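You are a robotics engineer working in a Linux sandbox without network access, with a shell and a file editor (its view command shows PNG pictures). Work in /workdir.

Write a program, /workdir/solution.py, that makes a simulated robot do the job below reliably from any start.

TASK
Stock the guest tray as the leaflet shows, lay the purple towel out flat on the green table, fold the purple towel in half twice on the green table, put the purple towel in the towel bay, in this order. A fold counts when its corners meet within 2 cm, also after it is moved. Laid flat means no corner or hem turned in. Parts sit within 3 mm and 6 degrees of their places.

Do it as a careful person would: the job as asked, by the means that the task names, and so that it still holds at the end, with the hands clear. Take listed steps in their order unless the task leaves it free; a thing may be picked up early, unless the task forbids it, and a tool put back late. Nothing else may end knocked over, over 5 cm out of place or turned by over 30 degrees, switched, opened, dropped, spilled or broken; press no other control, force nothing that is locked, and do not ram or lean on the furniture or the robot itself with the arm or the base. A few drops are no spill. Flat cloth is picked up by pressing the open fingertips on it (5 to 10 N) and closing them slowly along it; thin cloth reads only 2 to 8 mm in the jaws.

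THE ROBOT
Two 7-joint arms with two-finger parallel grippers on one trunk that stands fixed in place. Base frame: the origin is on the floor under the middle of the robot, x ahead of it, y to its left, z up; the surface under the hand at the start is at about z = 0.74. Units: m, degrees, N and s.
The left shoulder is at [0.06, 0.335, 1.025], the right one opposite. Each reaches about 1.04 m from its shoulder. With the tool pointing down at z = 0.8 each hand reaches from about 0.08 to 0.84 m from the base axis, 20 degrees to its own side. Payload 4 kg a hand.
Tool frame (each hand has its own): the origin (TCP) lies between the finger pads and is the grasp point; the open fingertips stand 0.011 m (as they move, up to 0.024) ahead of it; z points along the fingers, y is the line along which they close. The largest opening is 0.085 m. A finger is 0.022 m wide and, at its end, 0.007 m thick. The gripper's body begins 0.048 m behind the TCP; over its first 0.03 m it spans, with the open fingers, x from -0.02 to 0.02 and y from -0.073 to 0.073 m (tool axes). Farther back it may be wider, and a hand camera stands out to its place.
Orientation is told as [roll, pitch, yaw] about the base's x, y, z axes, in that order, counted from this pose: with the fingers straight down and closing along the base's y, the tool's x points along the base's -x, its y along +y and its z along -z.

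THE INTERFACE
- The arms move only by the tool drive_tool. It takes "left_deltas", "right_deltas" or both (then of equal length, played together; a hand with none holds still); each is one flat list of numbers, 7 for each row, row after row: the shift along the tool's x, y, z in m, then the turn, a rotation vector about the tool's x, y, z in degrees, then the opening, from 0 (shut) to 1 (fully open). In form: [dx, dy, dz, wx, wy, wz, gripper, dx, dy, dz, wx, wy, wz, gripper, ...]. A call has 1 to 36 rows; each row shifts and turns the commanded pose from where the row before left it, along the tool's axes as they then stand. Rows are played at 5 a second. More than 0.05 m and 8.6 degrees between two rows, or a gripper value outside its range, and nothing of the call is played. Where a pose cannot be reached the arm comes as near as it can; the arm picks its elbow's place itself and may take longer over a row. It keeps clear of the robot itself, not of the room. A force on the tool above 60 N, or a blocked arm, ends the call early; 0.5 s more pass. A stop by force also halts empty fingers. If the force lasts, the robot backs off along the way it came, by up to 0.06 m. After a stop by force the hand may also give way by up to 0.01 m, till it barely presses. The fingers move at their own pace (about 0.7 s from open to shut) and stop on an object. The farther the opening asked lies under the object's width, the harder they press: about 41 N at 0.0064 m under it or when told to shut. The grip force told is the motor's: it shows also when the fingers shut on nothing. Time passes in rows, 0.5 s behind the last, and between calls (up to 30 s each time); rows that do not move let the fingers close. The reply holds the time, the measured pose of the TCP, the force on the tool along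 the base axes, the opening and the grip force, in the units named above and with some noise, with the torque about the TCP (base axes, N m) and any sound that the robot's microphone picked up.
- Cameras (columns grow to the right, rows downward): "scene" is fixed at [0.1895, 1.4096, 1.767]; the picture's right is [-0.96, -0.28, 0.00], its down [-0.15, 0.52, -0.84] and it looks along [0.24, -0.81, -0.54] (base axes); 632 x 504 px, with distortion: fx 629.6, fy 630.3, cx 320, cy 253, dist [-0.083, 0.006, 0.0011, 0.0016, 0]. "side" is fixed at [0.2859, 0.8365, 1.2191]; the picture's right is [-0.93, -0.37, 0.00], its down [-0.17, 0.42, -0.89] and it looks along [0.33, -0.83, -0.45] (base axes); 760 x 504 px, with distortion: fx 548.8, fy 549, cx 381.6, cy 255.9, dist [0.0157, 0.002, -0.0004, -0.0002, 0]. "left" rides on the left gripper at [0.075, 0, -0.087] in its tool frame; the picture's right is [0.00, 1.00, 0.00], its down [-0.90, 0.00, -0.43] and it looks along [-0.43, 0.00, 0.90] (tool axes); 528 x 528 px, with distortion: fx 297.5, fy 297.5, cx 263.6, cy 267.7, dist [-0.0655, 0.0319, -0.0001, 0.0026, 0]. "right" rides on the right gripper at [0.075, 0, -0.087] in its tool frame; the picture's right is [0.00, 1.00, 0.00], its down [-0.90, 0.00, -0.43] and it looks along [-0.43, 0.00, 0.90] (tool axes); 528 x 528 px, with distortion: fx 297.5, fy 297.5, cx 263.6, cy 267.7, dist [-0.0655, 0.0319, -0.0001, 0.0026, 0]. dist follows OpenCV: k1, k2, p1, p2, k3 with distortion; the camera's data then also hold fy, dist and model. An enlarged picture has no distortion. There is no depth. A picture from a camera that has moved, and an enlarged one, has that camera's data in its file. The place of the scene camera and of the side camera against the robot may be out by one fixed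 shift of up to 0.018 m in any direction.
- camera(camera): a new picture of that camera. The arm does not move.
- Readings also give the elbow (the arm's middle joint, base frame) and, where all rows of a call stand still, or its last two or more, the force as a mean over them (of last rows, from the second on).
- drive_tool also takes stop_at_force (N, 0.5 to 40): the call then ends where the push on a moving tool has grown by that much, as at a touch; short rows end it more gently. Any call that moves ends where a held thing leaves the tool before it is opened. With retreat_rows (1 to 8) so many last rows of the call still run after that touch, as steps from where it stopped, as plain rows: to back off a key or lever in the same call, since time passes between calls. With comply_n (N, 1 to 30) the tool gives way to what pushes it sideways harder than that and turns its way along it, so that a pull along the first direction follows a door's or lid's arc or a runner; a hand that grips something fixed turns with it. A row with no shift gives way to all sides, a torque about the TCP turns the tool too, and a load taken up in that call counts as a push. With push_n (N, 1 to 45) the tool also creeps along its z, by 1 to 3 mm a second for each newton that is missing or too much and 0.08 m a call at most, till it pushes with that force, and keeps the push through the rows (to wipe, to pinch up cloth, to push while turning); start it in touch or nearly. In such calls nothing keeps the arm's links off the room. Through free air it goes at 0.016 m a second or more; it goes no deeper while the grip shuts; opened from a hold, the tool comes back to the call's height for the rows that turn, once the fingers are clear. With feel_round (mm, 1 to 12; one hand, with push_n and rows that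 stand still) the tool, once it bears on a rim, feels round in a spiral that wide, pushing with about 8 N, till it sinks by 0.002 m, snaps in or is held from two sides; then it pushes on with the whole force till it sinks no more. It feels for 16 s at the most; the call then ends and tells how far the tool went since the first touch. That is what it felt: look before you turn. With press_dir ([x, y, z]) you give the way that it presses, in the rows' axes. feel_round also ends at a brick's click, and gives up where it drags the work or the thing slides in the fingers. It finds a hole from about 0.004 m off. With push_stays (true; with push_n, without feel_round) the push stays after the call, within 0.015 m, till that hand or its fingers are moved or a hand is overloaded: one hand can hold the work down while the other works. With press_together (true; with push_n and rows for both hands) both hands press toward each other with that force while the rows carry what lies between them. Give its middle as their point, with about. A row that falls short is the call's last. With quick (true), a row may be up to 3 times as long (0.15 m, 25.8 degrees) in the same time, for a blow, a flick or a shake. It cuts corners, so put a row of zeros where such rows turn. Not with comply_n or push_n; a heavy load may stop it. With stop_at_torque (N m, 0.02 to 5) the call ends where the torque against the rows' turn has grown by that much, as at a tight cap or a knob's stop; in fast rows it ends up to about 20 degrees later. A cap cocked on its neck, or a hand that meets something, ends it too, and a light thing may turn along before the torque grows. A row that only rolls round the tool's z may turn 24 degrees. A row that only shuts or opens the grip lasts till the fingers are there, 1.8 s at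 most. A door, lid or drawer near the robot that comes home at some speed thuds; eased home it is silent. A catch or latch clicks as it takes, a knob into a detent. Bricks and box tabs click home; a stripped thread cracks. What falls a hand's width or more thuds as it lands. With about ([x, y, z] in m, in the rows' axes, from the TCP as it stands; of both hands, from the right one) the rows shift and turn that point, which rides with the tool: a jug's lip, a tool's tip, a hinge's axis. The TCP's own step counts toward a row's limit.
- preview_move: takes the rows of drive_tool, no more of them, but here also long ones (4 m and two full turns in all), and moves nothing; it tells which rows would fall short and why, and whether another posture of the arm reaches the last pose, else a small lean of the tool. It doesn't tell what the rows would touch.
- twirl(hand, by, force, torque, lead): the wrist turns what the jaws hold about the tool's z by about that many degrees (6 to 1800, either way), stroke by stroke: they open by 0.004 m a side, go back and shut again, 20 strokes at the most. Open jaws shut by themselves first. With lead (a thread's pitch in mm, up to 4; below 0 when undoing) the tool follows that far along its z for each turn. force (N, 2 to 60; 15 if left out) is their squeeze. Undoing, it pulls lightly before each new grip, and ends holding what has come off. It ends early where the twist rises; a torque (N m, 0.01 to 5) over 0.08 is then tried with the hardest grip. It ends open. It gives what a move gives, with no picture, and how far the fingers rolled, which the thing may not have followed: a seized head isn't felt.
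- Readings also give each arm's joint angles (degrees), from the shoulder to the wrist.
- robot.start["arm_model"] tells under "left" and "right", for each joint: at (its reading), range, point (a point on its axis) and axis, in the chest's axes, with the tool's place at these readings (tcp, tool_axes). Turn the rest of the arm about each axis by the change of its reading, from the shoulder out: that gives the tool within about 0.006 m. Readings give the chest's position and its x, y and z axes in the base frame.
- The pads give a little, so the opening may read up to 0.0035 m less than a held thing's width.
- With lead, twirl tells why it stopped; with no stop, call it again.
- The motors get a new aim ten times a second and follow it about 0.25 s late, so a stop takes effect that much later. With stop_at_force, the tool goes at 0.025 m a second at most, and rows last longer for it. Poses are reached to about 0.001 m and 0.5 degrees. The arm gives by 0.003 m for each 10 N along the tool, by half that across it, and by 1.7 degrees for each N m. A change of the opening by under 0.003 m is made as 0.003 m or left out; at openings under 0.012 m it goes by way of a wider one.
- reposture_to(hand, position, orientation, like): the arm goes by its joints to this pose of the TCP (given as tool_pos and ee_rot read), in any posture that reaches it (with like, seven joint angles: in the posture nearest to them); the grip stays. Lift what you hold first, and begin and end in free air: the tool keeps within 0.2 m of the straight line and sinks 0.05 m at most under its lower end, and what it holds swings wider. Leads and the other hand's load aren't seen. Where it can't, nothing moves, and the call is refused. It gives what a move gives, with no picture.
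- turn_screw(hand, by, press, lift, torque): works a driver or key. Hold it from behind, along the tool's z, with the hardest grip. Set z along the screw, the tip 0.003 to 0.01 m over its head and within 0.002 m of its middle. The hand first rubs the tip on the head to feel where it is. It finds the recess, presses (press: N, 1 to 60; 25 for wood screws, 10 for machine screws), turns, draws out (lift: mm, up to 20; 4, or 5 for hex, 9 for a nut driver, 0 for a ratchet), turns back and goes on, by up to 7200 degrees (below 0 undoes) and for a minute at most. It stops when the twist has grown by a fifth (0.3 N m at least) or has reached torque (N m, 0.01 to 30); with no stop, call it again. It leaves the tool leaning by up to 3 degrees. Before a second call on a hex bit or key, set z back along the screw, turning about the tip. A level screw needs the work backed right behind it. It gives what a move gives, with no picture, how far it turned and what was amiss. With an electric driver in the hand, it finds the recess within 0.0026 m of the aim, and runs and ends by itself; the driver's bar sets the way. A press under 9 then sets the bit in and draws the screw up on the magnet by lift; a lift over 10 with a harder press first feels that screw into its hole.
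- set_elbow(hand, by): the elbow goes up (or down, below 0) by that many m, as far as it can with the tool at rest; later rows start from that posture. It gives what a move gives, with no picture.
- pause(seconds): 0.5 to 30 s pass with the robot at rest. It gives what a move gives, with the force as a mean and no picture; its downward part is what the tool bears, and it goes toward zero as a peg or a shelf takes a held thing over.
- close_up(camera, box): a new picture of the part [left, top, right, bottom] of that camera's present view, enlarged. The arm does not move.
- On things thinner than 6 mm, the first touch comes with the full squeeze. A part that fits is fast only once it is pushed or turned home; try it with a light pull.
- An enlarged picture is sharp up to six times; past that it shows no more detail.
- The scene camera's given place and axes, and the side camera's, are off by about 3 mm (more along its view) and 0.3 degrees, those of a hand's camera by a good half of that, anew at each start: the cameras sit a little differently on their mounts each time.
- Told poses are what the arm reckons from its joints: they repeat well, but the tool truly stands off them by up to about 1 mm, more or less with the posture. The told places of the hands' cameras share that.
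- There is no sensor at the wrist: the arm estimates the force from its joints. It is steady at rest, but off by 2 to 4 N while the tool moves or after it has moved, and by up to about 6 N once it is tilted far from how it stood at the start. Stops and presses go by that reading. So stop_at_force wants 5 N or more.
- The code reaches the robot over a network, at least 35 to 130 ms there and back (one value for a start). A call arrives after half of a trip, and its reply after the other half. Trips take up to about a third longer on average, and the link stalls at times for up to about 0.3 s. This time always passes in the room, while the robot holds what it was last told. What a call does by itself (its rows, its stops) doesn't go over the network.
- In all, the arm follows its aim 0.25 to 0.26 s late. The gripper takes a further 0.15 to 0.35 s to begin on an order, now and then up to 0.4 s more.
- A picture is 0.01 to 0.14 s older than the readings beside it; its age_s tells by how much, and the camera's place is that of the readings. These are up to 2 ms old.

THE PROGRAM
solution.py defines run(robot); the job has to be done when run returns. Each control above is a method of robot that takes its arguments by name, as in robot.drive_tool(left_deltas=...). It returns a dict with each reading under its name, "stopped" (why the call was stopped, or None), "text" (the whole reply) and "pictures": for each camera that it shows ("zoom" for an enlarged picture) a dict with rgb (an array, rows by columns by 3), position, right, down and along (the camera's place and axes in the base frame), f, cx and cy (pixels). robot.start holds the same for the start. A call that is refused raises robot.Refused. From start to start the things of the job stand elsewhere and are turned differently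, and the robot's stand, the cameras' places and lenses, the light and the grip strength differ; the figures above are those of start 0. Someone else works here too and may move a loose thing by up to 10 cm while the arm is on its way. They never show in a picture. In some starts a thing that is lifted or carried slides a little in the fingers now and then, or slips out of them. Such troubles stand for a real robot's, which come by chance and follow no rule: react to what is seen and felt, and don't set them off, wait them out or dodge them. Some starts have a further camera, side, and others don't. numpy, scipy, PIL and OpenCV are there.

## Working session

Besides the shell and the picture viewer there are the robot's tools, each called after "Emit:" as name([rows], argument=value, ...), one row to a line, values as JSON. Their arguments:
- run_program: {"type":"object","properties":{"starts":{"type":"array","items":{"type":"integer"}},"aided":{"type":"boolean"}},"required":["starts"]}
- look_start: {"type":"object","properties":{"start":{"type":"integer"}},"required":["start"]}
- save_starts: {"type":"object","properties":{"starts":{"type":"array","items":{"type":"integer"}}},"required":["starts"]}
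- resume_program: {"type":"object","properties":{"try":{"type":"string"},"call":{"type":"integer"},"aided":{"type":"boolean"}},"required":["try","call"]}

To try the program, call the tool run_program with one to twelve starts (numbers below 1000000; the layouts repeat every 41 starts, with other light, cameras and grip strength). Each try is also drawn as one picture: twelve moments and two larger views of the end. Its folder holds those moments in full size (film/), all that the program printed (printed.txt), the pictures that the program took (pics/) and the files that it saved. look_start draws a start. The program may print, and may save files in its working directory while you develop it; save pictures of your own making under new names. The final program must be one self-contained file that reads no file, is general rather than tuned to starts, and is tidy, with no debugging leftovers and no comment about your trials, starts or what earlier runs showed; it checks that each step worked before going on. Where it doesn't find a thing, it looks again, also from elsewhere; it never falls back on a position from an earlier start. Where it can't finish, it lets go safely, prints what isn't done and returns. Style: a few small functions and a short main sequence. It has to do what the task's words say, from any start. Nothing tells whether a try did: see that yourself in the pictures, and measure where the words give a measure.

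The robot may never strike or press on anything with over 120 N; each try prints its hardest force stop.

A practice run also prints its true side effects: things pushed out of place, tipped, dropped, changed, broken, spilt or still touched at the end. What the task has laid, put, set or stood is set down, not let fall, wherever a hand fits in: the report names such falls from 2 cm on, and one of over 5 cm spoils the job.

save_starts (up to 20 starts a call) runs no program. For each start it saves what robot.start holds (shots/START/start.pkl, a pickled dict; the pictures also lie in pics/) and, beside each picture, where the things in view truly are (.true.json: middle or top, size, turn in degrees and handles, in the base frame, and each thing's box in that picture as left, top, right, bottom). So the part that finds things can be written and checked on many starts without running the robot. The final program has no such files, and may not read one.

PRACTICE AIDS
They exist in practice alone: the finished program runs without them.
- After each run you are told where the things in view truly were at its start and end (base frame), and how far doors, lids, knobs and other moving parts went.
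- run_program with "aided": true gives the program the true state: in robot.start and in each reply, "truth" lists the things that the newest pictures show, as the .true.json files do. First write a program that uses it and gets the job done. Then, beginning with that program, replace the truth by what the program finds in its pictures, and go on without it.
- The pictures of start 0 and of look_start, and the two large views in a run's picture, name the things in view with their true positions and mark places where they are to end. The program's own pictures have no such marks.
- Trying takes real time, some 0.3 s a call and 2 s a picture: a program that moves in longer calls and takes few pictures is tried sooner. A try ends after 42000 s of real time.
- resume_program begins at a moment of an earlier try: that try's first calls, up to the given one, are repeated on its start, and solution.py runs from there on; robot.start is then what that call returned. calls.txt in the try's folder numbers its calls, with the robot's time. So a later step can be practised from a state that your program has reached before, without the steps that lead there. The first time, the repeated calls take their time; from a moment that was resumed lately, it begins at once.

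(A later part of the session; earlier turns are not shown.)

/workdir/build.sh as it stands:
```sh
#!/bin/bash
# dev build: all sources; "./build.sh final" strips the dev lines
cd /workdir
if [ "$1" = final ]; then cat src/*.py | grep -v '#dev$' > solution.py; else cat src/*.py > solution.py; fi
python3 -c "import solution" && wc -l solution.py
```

```bash
cd /workdir && cat src/e_scene.py src/f_planning.py
```

```text
# ---------------------------------------------------------------- the scene

@dataclass(eq=False)
class Thing:
    name: str
    shape: Shape
    frame: np.ndarray = None  # where it was last seen
    lost: bool = True

    @property
    def middle(self):
        return place(self.frame, self.shape.middle)


@dataclass(eq=False)
class Part(Thing):
    seat: tuple = None  # where it belongs, in the tray's frame (mm)
    rim: float = TRAY_TOP  # the height at which it enters its seat (mm)
    pinch: float = 0  # how high above its foot the fingertips end (mm)
    width: float = None  # what the jaws close on, if it is round (mm)
    seated: bool = False


def parts_in_order():
    """The leaflet's steps."""
    return [Part('cup', CUP, seat=(*CUP_HOLE, 14), pinch=52, width=56),
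            Part('lid', LID, seat=(*CUP_HOLE, 83), rim=89, pinch=15.5, width=15),
            *[Part('toothbrush box', BOX, seat=(*slot, 5), pinch=126) for slot in BOX_SLOTS],
            Part('soap dish', DISH, seat=(*DISH_RECESS, 21), pinch=9),
            Part('soap', SOAP, seat=(*DISH_RECESS, 24), rim=39, pinch=16),
            Part('shampoo', BLUE_BOTTLE, seat=(*BOTTLE_HOLES[0], 5), pinch=50, width=30),
            Part('body wash', PINK_BOTTLE, seat=(*BOTTLE_HOLES[1], 5), pinch=50, width=30)]


LOOKOUTS = [((0.41, 0.14), (0.41, -0.2)), ((0.61, 0.28), (0.63, -0.36)), ((0.45, 0.38), (0.48, -0.52))]
LEVEL = (20, 20, 1, 0.2, 0.2, 5)
LOOSE = (10, 10, 4, 8, 8, 15)
TIPPED = [turn(Y, 90), turn(X, 90), turn(X, 180)]


class Scene:
    """What the hand cameras have shown of the table and the things on it."""

    def __init__(self, arms):
        self.arms = arms
        self.tray, self.board, self.leaflet = Thing('tray', TRAY), Thing('board', BOARD), Thing('leaflet', LEAFLET)
        self.parts = parts_in_order()
        self.holders = []
        self.mounts, self.balances = {}, {}
        self.table = self.bare = self.towel = None

    def shoot(self, hand):
        picture = self.arms.call('camera', camera=hand.name)['pictures'][hand.name]
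        return picture, hand.measured(), min(hand.reading('width'), JAWS)

    def look(self, hand):
        return View(*self.shoot(hand), self.mounts[hand], self.balances[hand])

    def lookout(self, hand, spot, height=1.1):
        """A pose from which the hand's camera looks out over the table."""
        point = np.array([*spot, height])
        return tool_pose(point, heading(point - hand.shoulder) + 30 * hand.side)

    def settle_in(self):
        """Take a known posture, calibrate both cameras and find everything."""
        shots = {hand: [] for hand in self.arms.hands}
        for hand, spot in zip(self.arms.hands, LOOKOUTS[0]):
            hand.reposture(self.lookout(hand, spot))
        for spots in LOOKOUTS[:3]:
            for hand, spot in zip(self.arms.hands, spots):
                hand.go(self.lookout(hand, spot), JAWS)
            self.arms.play()
            for hand in self.arms.hands:
                shots[hand].append(self.shoot(hand))
        self.survey_from(shots)

    def survey_from(self, shots):
        for hand, taken in shots.items():
            self.mounts[hand] = camera_mount(taken)
            table = np.median([View(*shot, self.mounts[hand]).table_colour() for shot in taken], axis=0)
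            self.balances[hand] = np.array([0.6, 0.75, 0.66]) / table
        self.survey([View(*shot, self.mounts[hand], self.balances[hand]) for hand in shots for shot in shots[hand]])
        boxes = [part for part in self.parts if part.shape is BOX and not part.lost]
        self.holders = [Thing('holder', HOLDER, box.frame) for box in boxes]

    def survey(self, views):
        self.map_table(views)
        for thing in (self.tray, self.board):
            self.update(thing, views)
        if self.leaflet.lost:
            self.find_leaflet(views)
        for part in self.parts:
            self.update(part, views)

    def map_table(self, views):
        """Renew, where these views show it, the maps of the table top, its bare parts and the towel."""
        seen = np.any([view.sees(GRID) for view in views], axis=0)
        green = overhead(views, [view.coloured(TABLE_COLOUR) for view in views], GRID) > 0.3
        purple = overhead(views, [view.coloured(TOWEL_COLOUR) for view in views], GRID + 0.01 * Z) > 0.4
        if self.table is None:
            self.table = np.zeros(seen.shape, np.uint8)
            cv2.fillConvexPoly(self.table, cv2.convexHull(cv2.findNonZero(np.uint8(largest(green)))), 1)
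            self.bare = self.towel = np.zeros_like(seen)
        self.bare = np.where(seen, green, self.bare) & (self.table > 0)
        self.towel = largest(np.where(seen, purple, self.towel) & (self.table > 0))

    def find_leaflet(self, views):
        """Its foot is the longest edge of a large white patch that faces the robot."""
        white = overhead(views, [view.coloured(LEAFLET.colour) for view in views], GRID) > 0.5
        patch = largest(ndimage.binary_closing(white & (self.table > 0) & (GRID[..., 0] > 0.55), iterations=2))
        if patch.sum() * CELL ** 2 > 0.01:
            corners = polygon(patch)
            sides = [(a, b) for a, b in zip(corners, np.roll(corners, -1, axis=0)) if abs(heading(b - a) + 90) < 40]
            for a, b in sorted(sides, key=lambda side: distance(*side))[-1:]:
                guess = pose((a + b) / 2, turn(Z, heading(b - a))) @ pose(Y * LEAFLET.size[1] / 2)
                self.leaflet.frame, self.leaflet.lost = match(LEAFLET, [guess], views, 0.04, LEVEL)[1], False

    def on_board(self, point):
        return self.board.frame is not None and (abs(place(inverse(self.board.frame), point)) < BOARD.size / 2)[:2].all()

    def others(self, part):
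        """The middles of the parts that this one must not be taken for."""
        return [other.middle for other in self.parts
                if other is not part and not other.lost and {other.shape.size[0], part.shape.size[0]} != STACKED]

    def sightings(self, thing, views):
        """Matches for a thing: first where it was, then anywhere on the table in any attitude."""
        shape = thing.shape
        if not isinstance(thing, Part):
            if thing.frame is not None:
                yield match(shape, [thing.frame], views, 0.01, LEVEL)
            yield from search(shape, views, self.table, np.eye(3), TABLE, LEVEL, 3)
            return
        shun, zone = self.others(thing), ndimage.binary_dilation(self.table, iterations=6)
        if thing.frame is not None:
            yield match(shape, [thing.frame], views, 0.012, LOOSE, shun)
        yield from search(shape, views, zone, np.eye(3), TABLE + 0.005, LOOSE, 14 if shape is LID else 6, shun)
        for tip in TIPPED:
            yield from ((0.9 * score, frame) for score, frame in search(shape, views, zone, tip, TABLE + 0.005, LOOSE, 3, shun))

    def update(self, thing, views):
        """Find a thing in these views. One that is out of their sight stays as it was known."""
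        if thing.frame is not None and not thing.lost:
            points = place(thing.frame, thing.shape.points)
            if max(view.sees(points).mean() for view in views) < 0.7:
                return
        score, frame = best_of(self.sightings(thing, views))
        note('update', thing.name, round(score, 2), frame is not None and show(frame))  #dev
        thing.lost = score < LIKELY
        thing.frame = thing.frame if thing.lost else frame
        return score


def largest(mask):
    labels, count = ndimage.label(ndimage.binary_opening(mask))
    return labels == 1 + np.argmax(np.bincount(labels.ravel(), minlength=2)[1:])


def polygon(mask, tolerance=0.008):
    """The corners of the convex outline of a patch of the table's grid, counterclockwise."""
    hull = cv2.convexHull(np.float32(GRID[mask][:, :2]))
    return np.insert(np.float64(cv2.approxPolyDP(hull, tolerance, True)[:, 0]), 2, TABLE, axis=1)


STACKED = {DISH.size[0], SOAP.size[0]}

# ---------------------------------------------------------------- planning

BACK_OFF = 0.065
LEANS = (0, 15, -15, 30, -30, 45, -45, 60, -60)


@lru_cache(maxsize=None)
def hand_points(millimetres):
    """Points all over the gripper's surface at this opening."""
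    points = []
    for low, high in hand_blocks(millimetres / 1000):
        spacing = 0.007 if high[2] > -0.02 else 0.014
        grid = np.array(list(itertools.product(*(np.linspace(a, b, 2 + int((b - a) / spacing)) for a, b in zip(low, high)))))
        points.append(grid[(np.isclose(grid, low) | np.isclose(grid, high)).any(1)])
    return np.vstack(points)


def backed(tool, by=BACK_OFF):
    return tool @ pose(-Z * by)


def at_least(tool, height):
    return moved(tool, Z * max(0, height - tool[2, 3]))


class Obstacles:
    """Everything known to be in a hand's way, as boxes and upright cylinders."""

    def __init__(self, scene, but=None):
        self.blocks = [(pose((0, 0, -0.5)), np.array([0.17, 0.6, 0.4]), 0)]  # the robot's own stand
        for thing in [scene.tray, scene.board, scene.leaflet, *scene.holders, *scene.parts]:
            if thing.frame is not None and thing is not but:
                for block in thing.shape.blocks or thing.shape.solids:
                    half = np.ptp(block, axis=0) / 2
                    self.add(thing.frame @ pose(block.min(0) + half), half, 0 if thing.shape.symmetry else half[0])
        if scene.towel.any() and not (but and but.frame is not None and scene.towel[cell_of(but.middle)]):
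            middle, size, yaw = cv2.minAreaRect(np.float32(GRID[scene.towel][:, :2]))
            self.add(pose((*middle, TABLE), turn(Z, yaw)), np.array([size[0] / 2, size[1] / 2, 0.04]), 0.02)

    def add(self, frame, half, corner):
        self.blocks.append((inverse(frame), half, corner))

    def gaps(self, points):
        """How near the points come to the table and to each block."""
        middle = (points.min(0) + points.max(0)) / 2
        radius = distance(points.max(0), middle)
        gaps = [points[:, 2].min() - TABLE]
        for into, half, corner in self.blocks:
            if np.linalg.norm(np.maximum(abs(place(into, middle)) - half, 0)) < radius + 0.03:
                x, y, z = (abs(place(into, points)) - half + (corner, corner, 0)).T
                side = np.hypot(np.maximum(x, 0), np.maximum(y, 0)) - corner
                gaps.append(np.hypot(np.maximum(side, 0), np.maximum(z, 0)).min())
        return np.array(gaps)


def cell_of(point):
    return tuple(np.clip(np.round((point - GRID[0, 0])[:2] / CELL).astype(int), 0, np.array(GRID.shape[:2]) - 1))


def travel(scene, hand, goal, opening=None):
    """Queue a move to a pose, no higher than it takes to pass over everything."""
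    obstacles = Obstacles(scene, but=hand.load)
    points = hand_points(round(1000 * max(hand.opening, opening or 0)))
    if hand.load:
        points = np.vstack([points, place(hand.held, hand.load.shape.points[::3])])
    for height in np.arange(min(hand.aim[2, 3], goal[2, 3]), 1.16, 0.015):
        up, over = at_least(hand.aim, height), at_least(goal, height)
        way = [up] + hand.path(up, hand.yaw, over, 0.025)[0]
        if all(0.255 < hand.posture(tool)[1] and obstacles.gaps(place(tool, points)).min() > 0.018 for tool in way):
            break
    for corner in (up, over, goal):
        if not np.allclose(corner, hand.aim, atol=1e-5):
            hand.go(within_reach(hand, corner), opening).step(hand.aim)
    return hand


def within_reach(hand, tool):
    """The pose, drawn in toward the shoulder if the arm is too short for it."""
    while hand.posture(tool)[1] > 0.73:
        tool = moved(tool, 0.003 * unit(flat(hand.shoulder - backed(tool, WRIST_TO_TOOL)[:3, 3])))
    return tool


@dataclass
class Plan:
    """A way to move a part: the tool's pose in the part's frame, and the part's pose at the end."""
    cost: float
    hand: Hand
    grip: np.ndarray
    width: float
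    goal: np.ndarray


def grips(part, lean):
    """(tool pose in the part's frame, width) for each direction in which the jaws can close on it."""
    for angle in range(0, 360, 90 if part.shape.symmetry else 15):
        width = part.width / 1000 if part.width else part.shape.size[1 - angle // 90 % 2]
        tips = Z * (part.pinch + 8 * abs(np.sin(np.radians(lean)))) / 1000
        yield backed(pose(tips, turn(Z, angle) @ turn(Y, lean) @ DOWN), tip_ahead(width)), width


class Planner:
    """Chooses how to take hold of one part, so that the hand is clear both there and at the goal."""

    def __init__(self, scene, part):
        self.scene, self.part, self.costs = scene, part, {}
        self.obstacles = Obstacles(scene, but=part)

    def cost(self, hand, tool, width, room):
        key = hand, width, room, (np.round(tool, 3) + 0.0).tobytes()
        if key not in self.costs:
            self.costs[key] = np.inf
            if hand.reaches(tool) and hand.reaches(backed(tool)):
                opened = hand_points(round(1000 * min(width + room, JAWS)))
                points = [place(backed(tool, by), opened) for by in (0, 0.03, BACK_OFF)]
                gaps = self.obstacles.gaps(np.vstack(points + [place(tool, hand_points(round(1000 * width)))]))
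                if gaps.min() > 0.0008:
                    _, span, _, _, winding = hand.posture(tool)
                    self.costs[key] = (2 * np.square(np.maximum(1 - gaps / 0.015, 0)).sum()
                                       + max(abs(winding) - 160, 0) / 40 + max(span - 0.69, 0) * 10)
        return self.costs[key]

    def plans(self, hand, start, goals, facing=None):
        """The possible plans, best first. The hand's camera should end on the side of `facing`."""
        found = []
        for lean in LEANS:
            if found and min(plan.cost for plan in found) < abs(lean) / 15 + 1.5:
                break
            for grip, width in grips(self.part, lean):
                pick = start @ grip
                cost = self.cost(hand, pick, width, PICK_ROOM) + abs(lean) / 20
                if np.isfinite(cost) and abs(pick[2, 1]) < 0.4:
                    yaw = hand.unwound(pick)
                    cost += abs(yaw - hand.yaw) / 500 + 2 * abs(pick[2, 1]) + max(angle_between(pick[:3, 2], -Z) - 45, 0) / 20
                    for goal in goals:
                        put = goal @ grip
                        total = cost + self.cost(hand, put, width, PUT_ROOM)
                        if np.isfinite(total):
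                            total += abs(hand.unwound(put) - yaw) / 400
                            total += 0 if facing is None else angle_between(flat(put[:3, 0]), flat(facing - goal[:3, 3])) / 90
                            found.append(Plan(total, hand, grip, width, goal))
        return sorted(found, key=lambda plan: plan.cost)

    def to_seat(self, start):
        """The best plan for the right hand to take the part from this pose to its seat, if any."""
        seat = seat_of(self.scene, self.part)
        goals = [seat @ pose(rotation=turn(Z, spin)) for spin in range(0, 360, self.part.shape.symmetry or 15)]
        return next(iter(self.plans(self.scene.arms.right, start, goals, self.scene.tray.middle)), None)

    def to_relay(self):
        """The best plan to stand the part where the right hand can take it on from, if any."""
        for spot in relay_spots(self.scene, self.part):
            goals = [pose(spot, turn(Z, yaw)) for yaw in range(0, 360, 15)]
            for hand in self.scene.arms.hands:
                plans = self.plans(hand, self.part.frame, goals)
                distinct = list({id(plan.goal): plan for plan in plans[::-1]}.values())
                distinct = sorted(distinct, key=lambda plan: plan.cost)[:12 if self.part.shape.symmetry else 1]
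                pairs = [(plan, self.to_seat(plan.goal)) for plan in distinct]
                if any(onward for _, onward in pairs):
                    return min(pairs, key=lambda pair: pair[0].cost + (pair[1].cost if pair[1] else np.inf))[0]
        return None

    def to_turn_over(self):
        """A plan that lays an awkward part down on its side, turned so that it can be stood up."""
        for spot in relay_spots(self.scene, self.part):
            goals = [resting(self.part.shape, turn(Z, yaw) @ tip, spot, TABLE) for yaw in range(0, 360, 30) for tip in TIPPED[:2]]
            upright = [pose(spot, turn(Z, yaw)) for yaw in range(0, 360, 30)]
            goals = [goal for goal in goals if any(self.plans(hand, goal, upright) for hand in self.scene.arms.hands)]
            for hand in self.scene.arms.hands:
                for plan in self.plans(hand, self.part.frame, goals):
                    return plan
        return None


PICK_ROOM, PUT_ROOM = 0.016, 0.009


def seat_of(scene, part):
    return scene.tray.frame @ pose(np.array(part.seat) / 1000)


def relay_spots(scene, part):
    """Bare spots of the table that both hands reach, the roomiest first."""
    bare = scene.bare.copy()
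    for other in scene.parts:
        if other.frame is not None:
            near = np.linalg.norm(flat(GRID - other.middle), axis=-1) < 0.04
            bare = bare | near & (scene.table > 0) & ~scene.towel if other is part and part.frame[2, 3] < TABLE + 0.003 else bare & ~near
    room = ndimage.distance_transform_edt(ndimage.binary_closing(bare, iterations=2)) * CELL
    worth = np.minimum(room, 0.07) + 0.2 * np.minimum(ndimage.distance_transform_edt(scene.table) * CELL, 0.12)
    worth -= 0.04 * abs(GRID[..., 1] - (scene.tray.middle[1] + 0.42)) + 0.1 * np.maximum(GRID[..., 0] - 0.5, 0)
    for hand in scene.arms.hands:
        away = np.linalg.norm(flat(GRID - hand.shoulder), axis=-1)
        worth -= np.maximum(away - 0.66, 0) + np.maximum(0.33 - away, 0)
    worth[room < 0.035] = -1
    for _ in range(3):
        spot = GRID[np.unravel_index(worth.argmax(), worth.shape)]
        if worth.max() > -1:
            yield spot
        worth[np.linalg.norm(GRID - spot, axis=-1) < 0.06] = -1
```

```bash
cd /workdir && cat src/g_parts.py src/y_dev.py src/z_main.py; cat dev/lib.py
```

```text
# ---------------------------------------------------------------- stocking the tray

def tilt_of(frame):
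    return angle_between(frame[:3, 2], Z)


def tidied(part, frame):
    """A fitted pose made exact where the part plainly stands or lies level."""
    middle = place(frame, part.shape.middle)
    rotation = frame[:3, :3]
    if not part.shape.symmetry:
        rotation = turn(swing(Z, rotation[:, 2])) if tilt_of(frame) < 60 else turn(Z, heading(rotation[:, 2])) @ turn(Y, tilt_of(frame))
    if tilt_of(frame) < 3:
        rotation = turn(swing(rotation[:, 2], Z)) @ rotation
    return pose(middle, rotation) @ pose(-part.shape.middle)


def close_look(scene, hand, part):
    """Fit the part from near by. One that stands on the table or board is fitted as just that."""
    views = [scene.look(hand)]
    score, frame = match(part.shape, [part.frame], views, 0.012, LOOSE, scene.others(part))
    note('close', part.name, round(score, 2), show(frame))  #dev
    if tilt_of(frame) < 20:
        floor = TABLE + (BOARD.size[2] if scene.on_board(frame[:3, 3]) else 0)
        level = resting(part.shape, turn(swing(frame[:3, 2], Z)) @ frame[:3, :3], place(frame, part.shape.middle), floor)
        level_score, level = match(part.shape, [level], views, 0.008, (5, 5, 0.3, 0.2, 0.2, 10))
        note('  level', round(level_score, 2), show(level), truly(scene, part, level))  #dev
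        score, frame = (level_score, level) if level_score > score - 0.03 else (score, frame)
    keep(views[0], part.name + '_close', [(part.shape, frame)])  #dev
    if score < LIKELY:
        raise Trouble(f'the {part.name} is no longer where it was')
    part.frame = tidied(part, frame)


def pick(scene, part, plan, replan):
    """Hover over the part, look again, take hold of it and lift it clear."""
    hand = plan.hand
    for _ in range(3):
        hover = backed(part.frame @ plan.grip)
        travel(scene, hand, hover, min(plan.width + PICK_ROOM, JAWS)).play()
        close_look(scene, hand, part)
        if not np.isfinite(Planner(scene, part).cost(hand, part.frame @ plan.grip, plan.width, PICK_ROOM)):
            plan = replan()
        if plan is None or plan.hand is not hand:
            raise Trouble(f'the {part.name} lies otherwise than it seemed')
        error = inverse(hover) @ backed(part.frame @ plan.grip)
        if np.linalg.norm(error[:3, 3]) < 0.03 and np.linalg.norm(rotvec(error[:3, :3])) < 25:
            break
    grasp = part.frame @ plan.grip
    hand.go(backed(grasp, BACK_OFF - 0.01), min(plan.width + PICK_ROOM, JAWS), 0.015).play()
    if hand.go(grasp, stride=0.005).play(stop_at_force=10):
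        raise Trouble(f'the fingers met something over the {part.name}')
    hand.grip(plan.width - 0.0028)
    note('grip', part.name, plan.width, hand.reading('width'), hand.reading('grip_force'), hand.reading('force'), hand.reading('joint angles'))  #dev
    if abs(hand.reading('width') - plan.width) > 0.004 or hand.reading('grip_force') < 5:
        raise Trouble(f'the fingers missed the {part.name}')
    hand.load, hand.held = part, inverse(plan.grip)
    part.seated = False
    hand.shift(0.024 * (part.frame[:3, 2] if tilt_of(part.frame) < 20 else Z), stride=0.012)
    return plan


def look_in_hand(hand, view):
    """Find how the held part sits in the jaws: as it was taken, unless it has clearly slid."""
    tool, shape = hand.measured(), hand.load.shape
    axes, expected = tool[:3, :3], tool @ hand.held
    score, frame = match(shape, [expected], [view], 0.003, (2, 0.6, 0.5, 0.4, 0.6, 0.5), axes=axes)
    slid = [moved(tool @ pose(rotation=turn(Y, angle)) @ hand.held, -Z * drop)
            for angle in range(-15, 16, 5) for drop in (0, 0.004, 0.008, 0.012)]
    slid_score, slid_frame = match(shape, slid, [view], 0.008, (4, 0.6, 3, 0.5, 4, 0.5), axes=axes)
    note('in hand', hand.load.name, round(score, 2), show(inverse(expected) @ frame), '| slid', round(slid_score, 2), show(inverse(expected) @ slid_frame))  #dev
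    if slid_score > score + 0.06:
        score, frame = slid_score, slid_frame
    if score > 0.3:
        hand.held = inverse(tool) @ frame
    hand.load.frame = tool @ hand.held


def lower(hand, goal):
    """Go down until the held part bears on something; tells how far above the goal it ended."""
    hand.go(moved(goal, -0.004 * Z), stride=0.002).play(stop_at_force=7)
    return hand.measured()[2, 3] - goal[2, 3]


def release(hand):
    """Open the jaws a little and queue the way back."""
    hand.load.frame = hand.measured() @ hand.held
    hand.load = None
    hand.grip(hand.reading('width') + PUT_ROOM)
    hand.go(backed(hand.aim), stride=0.022)


def set_down(scene, hand, goal):
    """Carry the held part to a pose on the table and leave it there."""
    part = hand.load
    travel(scene, hand, moved(goal @ inverse(hand.held), 0.022 * Z)).play()
    view = scene.look(hand)
    look_in_hand(hand, view)
    keep(view, part.name + '_relay', [(part.shape, part.frame)])  #dev
    tool = goal @ inverse(hand.held)
    hand.go(moved(tool, 0.008 * Z), stride=0.007).play()
    above = lower(hand, tool)
    note('set down', round(above * 1000, 1), hand.reading('force'))  #dev
    if above > 0.01:
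        raise Trouble(f'something is in the way of the {part.name}')
    release(hand)
    part.frame = goal


def line_up(scene, hand, spin):
    """Hold the part over its seat, going by pictures that show both; gives the tool's pose when it is home."""
    part = hand.load
    clear = Z * (part.rim - part.seat[2] + 12) / 1000
    for attempt in range(4):
        home = seat_of(scene, part) @ spin @ inverse(hand.held)
        error = inverse(hand.aim) @ moved(home, clear)
        if attempt and np.linalg.norm(error[:3, 3]) < 0.004 and np.linalg.norm(rotvec(error[:3, :3])) < 2.5:
            return home
        if np.linalg.norm(error[:3, 3]) > 0.02:
            travel(scene, hand, moved(home, clear)).play()
        else:
            hand.go(moved(home, clear), stride=0.01).play()
        view = scene.look(hand)
        look_in_hand(hand, view)
        score, frame = match(TRAY, [scene.tray.frame], [view.without(other for other in scene.parts if other.seated or other is part)], 0.01, (5, 5, 0.5, 0.1, 0.1, 2))
        note('tray', round(score, 2), show(frame), 'seat moved', np.round((frame @ inverse(scene.tray.frame) @ seat_of(scene, part) - seat_of(scene, part))[:3, 3] * 1000, 1))  #dev
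        keep(view, part.name + '_seat', [(part.shape, part.frame), (TRAY, frame)])  #dev
        if score < LIKELY:
            raise Trouble('the tray is no longer where it was')
        scene.tray.frame = frame
    raise Trouble(f'the {part.name} would not line up with its seat')


def seat(scene, hand, spin):
    """Lower the held part into its seat, feeling for the hole if it catches on the rim."""
    part = hand.load
    depth = (part.rim - part.seat[2]) / 1000
    for _ in range(3):
        home = line_up(scene, hand, spin)
        hand.go(moved(home, Z * (depth + 0.005)), stride=0.007).play()
        above = lower(hand, home)
        note('lowered', part.name, round(above * 1000, 1), hand.reading('force'), hand.reading('joint angles'))  #dev
        if above > 0.0025:
            for _ in range(5):
                hand.step(hand.aim)
            hand.play(push_n=12, feel_round=3, press_dir=(-Z @ hand.aim[:3, :3]).tolist())
            above = hand.measured()[2, 3] - home[2, 3]
            note('felt', round(above * 1000, 1), np.round((hand.measured() - home)[:2, 3] * 1000, 1), hand.arms.latest['text'][:260])  #dev
        if above < 0.0025:
            release(hand)
            return
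        hand.shift(Z * (depth + 0.008 - above), stride=0.006).play()
    raise Trouble(f'the {part.name} would not go into its seat')


def check_seated(scene, hand, part):
    """Look at the part from where the hand is, and note whether it sits in its place."""
    view, place_for = scene.look(hand), seat_of(scene, part)
    score, frame = match(part.shape, [place_for], [view], 0.006, (5, 5, 0.5, 3, 3, 5))
    error = inverse(place_for) @ frame
    note('check', part.name, round(score, 2), show(error), truly(scene, part, frame))  #dev
    keep(view, part.name + '_check', [(part.shape, frame)])  #dev
    part.frame, part.lost = frame, score < LIKELY
    part.seated = score > LIKELY and np.linalg.norm(error[:2, 3]) < 0.003 and tilt_of(error) < 4


def park(scene, hand):
    travel(scene, hand, scene.lookout(hand, LOOKOUTS[-1][hand.side < 0]), JAWS)


def stock(scene, part):
    """Bring one part to its seat: by way of the relay spot, unless the right hand can take it as it stands."""
    left, right = scene.arms.hands
    scene.arms.play()
    scene.update(part, [scene.look(left)])
    for _ in range(4):
        if part.lost:
            raise Trouble(f'the {part.name} is not to be seen')
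        part.frame = tidied(part, part.frame)
        planner = Planner(scene, part)
        plan = planner.to_seat(part.frame) if tilt_of(part.frame) < 1 and part.frame[1, 3] < 0.12 else None
        if plan:
            break
        plan = planner.to_relay() or planner.to_turn_over()
        if plan is None:
            raise Trouble(f'neither hand can get at the {part.name}')
        note('relay', part.name, plan.hand.name, round(plan.cost, 2), show(plan.goal), 'grip', show(plan.grip))  #dev
        park(scene, right) if distance(right.aim[:3, 3], plan.goal[:3, 3]) < 0.3 and plan.hand is left else None
        plan = pick(scene, part, plan, lambda: Planner(scene, part).to_relay())
        set_down(scene, plan.hand, plan.goal)
        park(scene, left)
    else:
        raise Trouble(f'the {part.name} could not be stood up')
    note('seat', part.name, round(plan.cost, 2), 'grip', show(plan.grip))  #dev
    plan = pick(scene, part, plan, lambda: Planner(scene, part).to_seat(part.frame))
    seat(scene, right, pose(rotation=seat_of(scene, part)[:3, :3].T @ plan.goal[:3, :3]))
    right.play()
    check_seated(scene, right, part)
    if not part.seated:
        raise Trouble(f'the {part.name} does not sit in its place')
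import time, pickle  #dev
DEV = {'n': 0, 't0': time.time(), 'scene': None, 'last': {}}  #dev
def show(T):  #dev
    return '%s yaw %.1f tilt %.1f' % (np.round(T[:3, 3] * 1000, 1), heading(T[:3, 0]), angle_between(T[:3, 2], Z))  #dev
def note(*a):  #dev
    s = DEV['scene']  #dev
    if s: print('[%d %.0f %.0f]' % (DEV['n'], s.arms.latest['clock'], time.time() - DEV['t0']), *a, flush=True)  #dev
def watch(scene):  #dev
    DEV['scene'] = scene; call = scene.arms.call  #dev
    def spy(control, **k):  #dev
        DEV['n'] += 1; r = call(control, **k)  #dev
        if control == 'camera': DEV['shot'] = r['pictures'][k['camera']]  #dev
        for t in r.get('truth') or []:  #dev
            if 'centre' in t:  #dev
                old = DEV['last'].setdefault(t['name'], []); held = [h.load.name for h in scene.arms.hands if h.load]  #dev
                if old and min(distance(o, t['centre']) for o in old) > 0.01 and not held and 'towel' not in t['name']: note('TRUTH moved', t['name'], t['centre'], t.get('yaw'), t.get('tilt'))  #dev
                old.append(t['centre'])  #dev
        DEV['truth'] = r.get('truth') or DEV.get('truth')  #dev
        return r  #dev
    scene.arms.call = spy  #dev
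def truly(scene, part, frame):  #dev
    m = place(frame, part.shape.middle); ts = [t for t in DEV.get('truth') or [] if 'centre' in t and 'size' in t and abs(t['size'][0] - part.shape.size[0]) < 0.0016 and abs(t['size'][2] - part.shape.size[2]) < 0.002]  #dev
    if not ts: return ''  #dev
    t = min(ts, key=lambda t: distance(m, t['centre'])); return 'TRUE err %s yaw %s tilt %s z %s' % (np.round((m - t['centre']) * 1000, 1), t['yaw'], t['tilt'], t['centre'][2])  #dev
def keep(view, name, items):  #dev
    s = DEV['scene']  #dev
    pickle.dump(dict(rgb=np.uint8(np.clip(view.rgb * 200, 0, 255)), position=view.position, matrix=view.matrix, free=np.packbits(view.free), items=[([k for k, v in globals().items() if v is a][0], b) for a, b in items], tools={h.name: h.measured() for h in s.arms.hands}), open('v%03d_%s.pkl' % (DEV['n'], name.replace(' ', '')), 'wb'))  #dev

# ---------------------------------------------------------------- the job

def recover(scene):
    """Put down what is held, lift both hands clear and look at everything afresh."""
    for hand in scene.arms.hands:
        hand.resume()
    for hand in scene.arms.hands:
        if hand.load and hand.reading('grip_force') > 5 and hand.reading('width') > hand.opening + 0.001:
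            hand.shift(0.03 * Z).play()
            spot = next(relay_spots(scene, hand.load))
            set_down(scene, hand, pose(spot, turn(Z, heading((hand.aim @ hand.held)[:3, 0]))))
        else:
            if hand.load:
                hand.load.frame, hand.load.lost, hand.load = None, True, None
            hand.grip(hand.reading('width') + PUT_ROOM)
            hand.go(within_reach(hand, backed(hand.aim, 0.05 if hand.aim[2, 3] < 1 else 0)), stride=0.02)
        hand.play()
    views = []
    for spots in LOOKOUTS:
        for hand, spot in zip(scene.arms.hands, spots):
            travel(scene, hand, scene.lookout(hand, spot), JAWS)
        scene.arms.play()
        views += [scene.look(hand) for hand in scene.arms.hands]
    scene.survey(views)


def persist(scene, step, *arguments):
    """Do a step; after trouble, recover and try it again."""
    for attempt in range(4):
        try:
            if attempt:
                recover(scene)
            return step(scene, *arguments)
        except Trouble as trouble:
            print(f'Trouble: {trouble}')
    raise Trouble('too many attempts')


def run(robot):
    scene = Scene(Arms(robot))
    watch(scene)  #dev
    try:
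        scene.settle_in()
        for part in scene.parts:
            persist(scene, stock, part)
    except Trouble as trouble:
        print(f'Not done: {trouble}')
    note('end')  #dev
import sys,glob,types
sys.path.insert(0,'/workdir/dev')
from common import load,truth,sheet,label
import pickle, time
exec(''.join(open(f).read() for f in sorted(glob.glob('/workdir/src/*.py'))))
np.set_printoptions(precision=4,suppress=True,linewidth=200)
def draw(view,items,scale=2,crop=None,im=None):
    im=cv2.resize(np.uint8(np.clip(view.rgb,0,1)*255),None,fx=scale,fy=scale,interpolation=cv2.INTER_CUBIC)
    for shape,frame in items:
        p,n,r=outline(shape,frame,view)
        for (u,v),s in zip(view.project(p),view.sees(p)):
            if abs(u)<2000 and abs(v)<2000: cv2.circle(im,(int(round((u+.5)*scale-.5)),int(round((v+.5)*scale-.5))),1 if scale>2 else 0,(255,0,0) if s else (0,0,255),-1)
    if crop is not None:
        c,h=crop; u,v=(view.project(c)*scale).astype(int); h=int(h*scale)
        im=cv2.copyMakeBorder(im,h,h,h,h,cv2.BORDER_CONSTANT); u=np.clip(u,0,im.shape[1]-2*h); v=np.clip(v,0,im.shape[0]-2*h); im=im[v:v+2*h,u:u+2*h]
    return im
def balance(v,g=None):
    g=np.float32((0.6,0.75,0.66)/v.table_colour()) if g is None else g
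    v.rgb=v.rgb*g; return g
def show(T): 
    return '%s yaw %.2f tilt %.2f'%(np.round(T[:3,3]*1000,2),heading(T[:3,0]),angle_between(T[:3,2],Z))
def toolof(d,h): return pose(d[h+'_tool_pos'],Rotation.from_euler('xyz',d[h+'_ee_rot'],degrees=True).as_matrix()@DOWN)
def survey_views(s,run='013'):
    P=pickle.load(open(f'runs/{run}_start{s}/survey.pkl','rb')); d=load(s); V={}
    for h in('left','right'):
        shots=[(d['pictures'][h],toolof(d,h),JAWS)]+[(p,p['tool'],p['width']) for p in P if p['hand']==h]
        m=camera_mount(shots); g=(0.6,0.75,0.66)/np.median([View(*x,m).table_colour() for x in shots],0)
        V[h]=[View(*x,m,g) for x in shots]; V[h+'m']=m
    return V
NAMES={'green rinsing cup':CUP,'green cup lid':LID,'toothbrush box':BOX,'white soap dish':DISH,'yellow soap bar':SOAP,'shampoo bottle':BLUE_BOTTLE,'body wash bottle':PINK_BOTTLE,'guest tray':TRAY,'leaflet':LEAFLET}
```

```bash
cd /workdir && ./build.sh
```

```text
1243 solution.py
```

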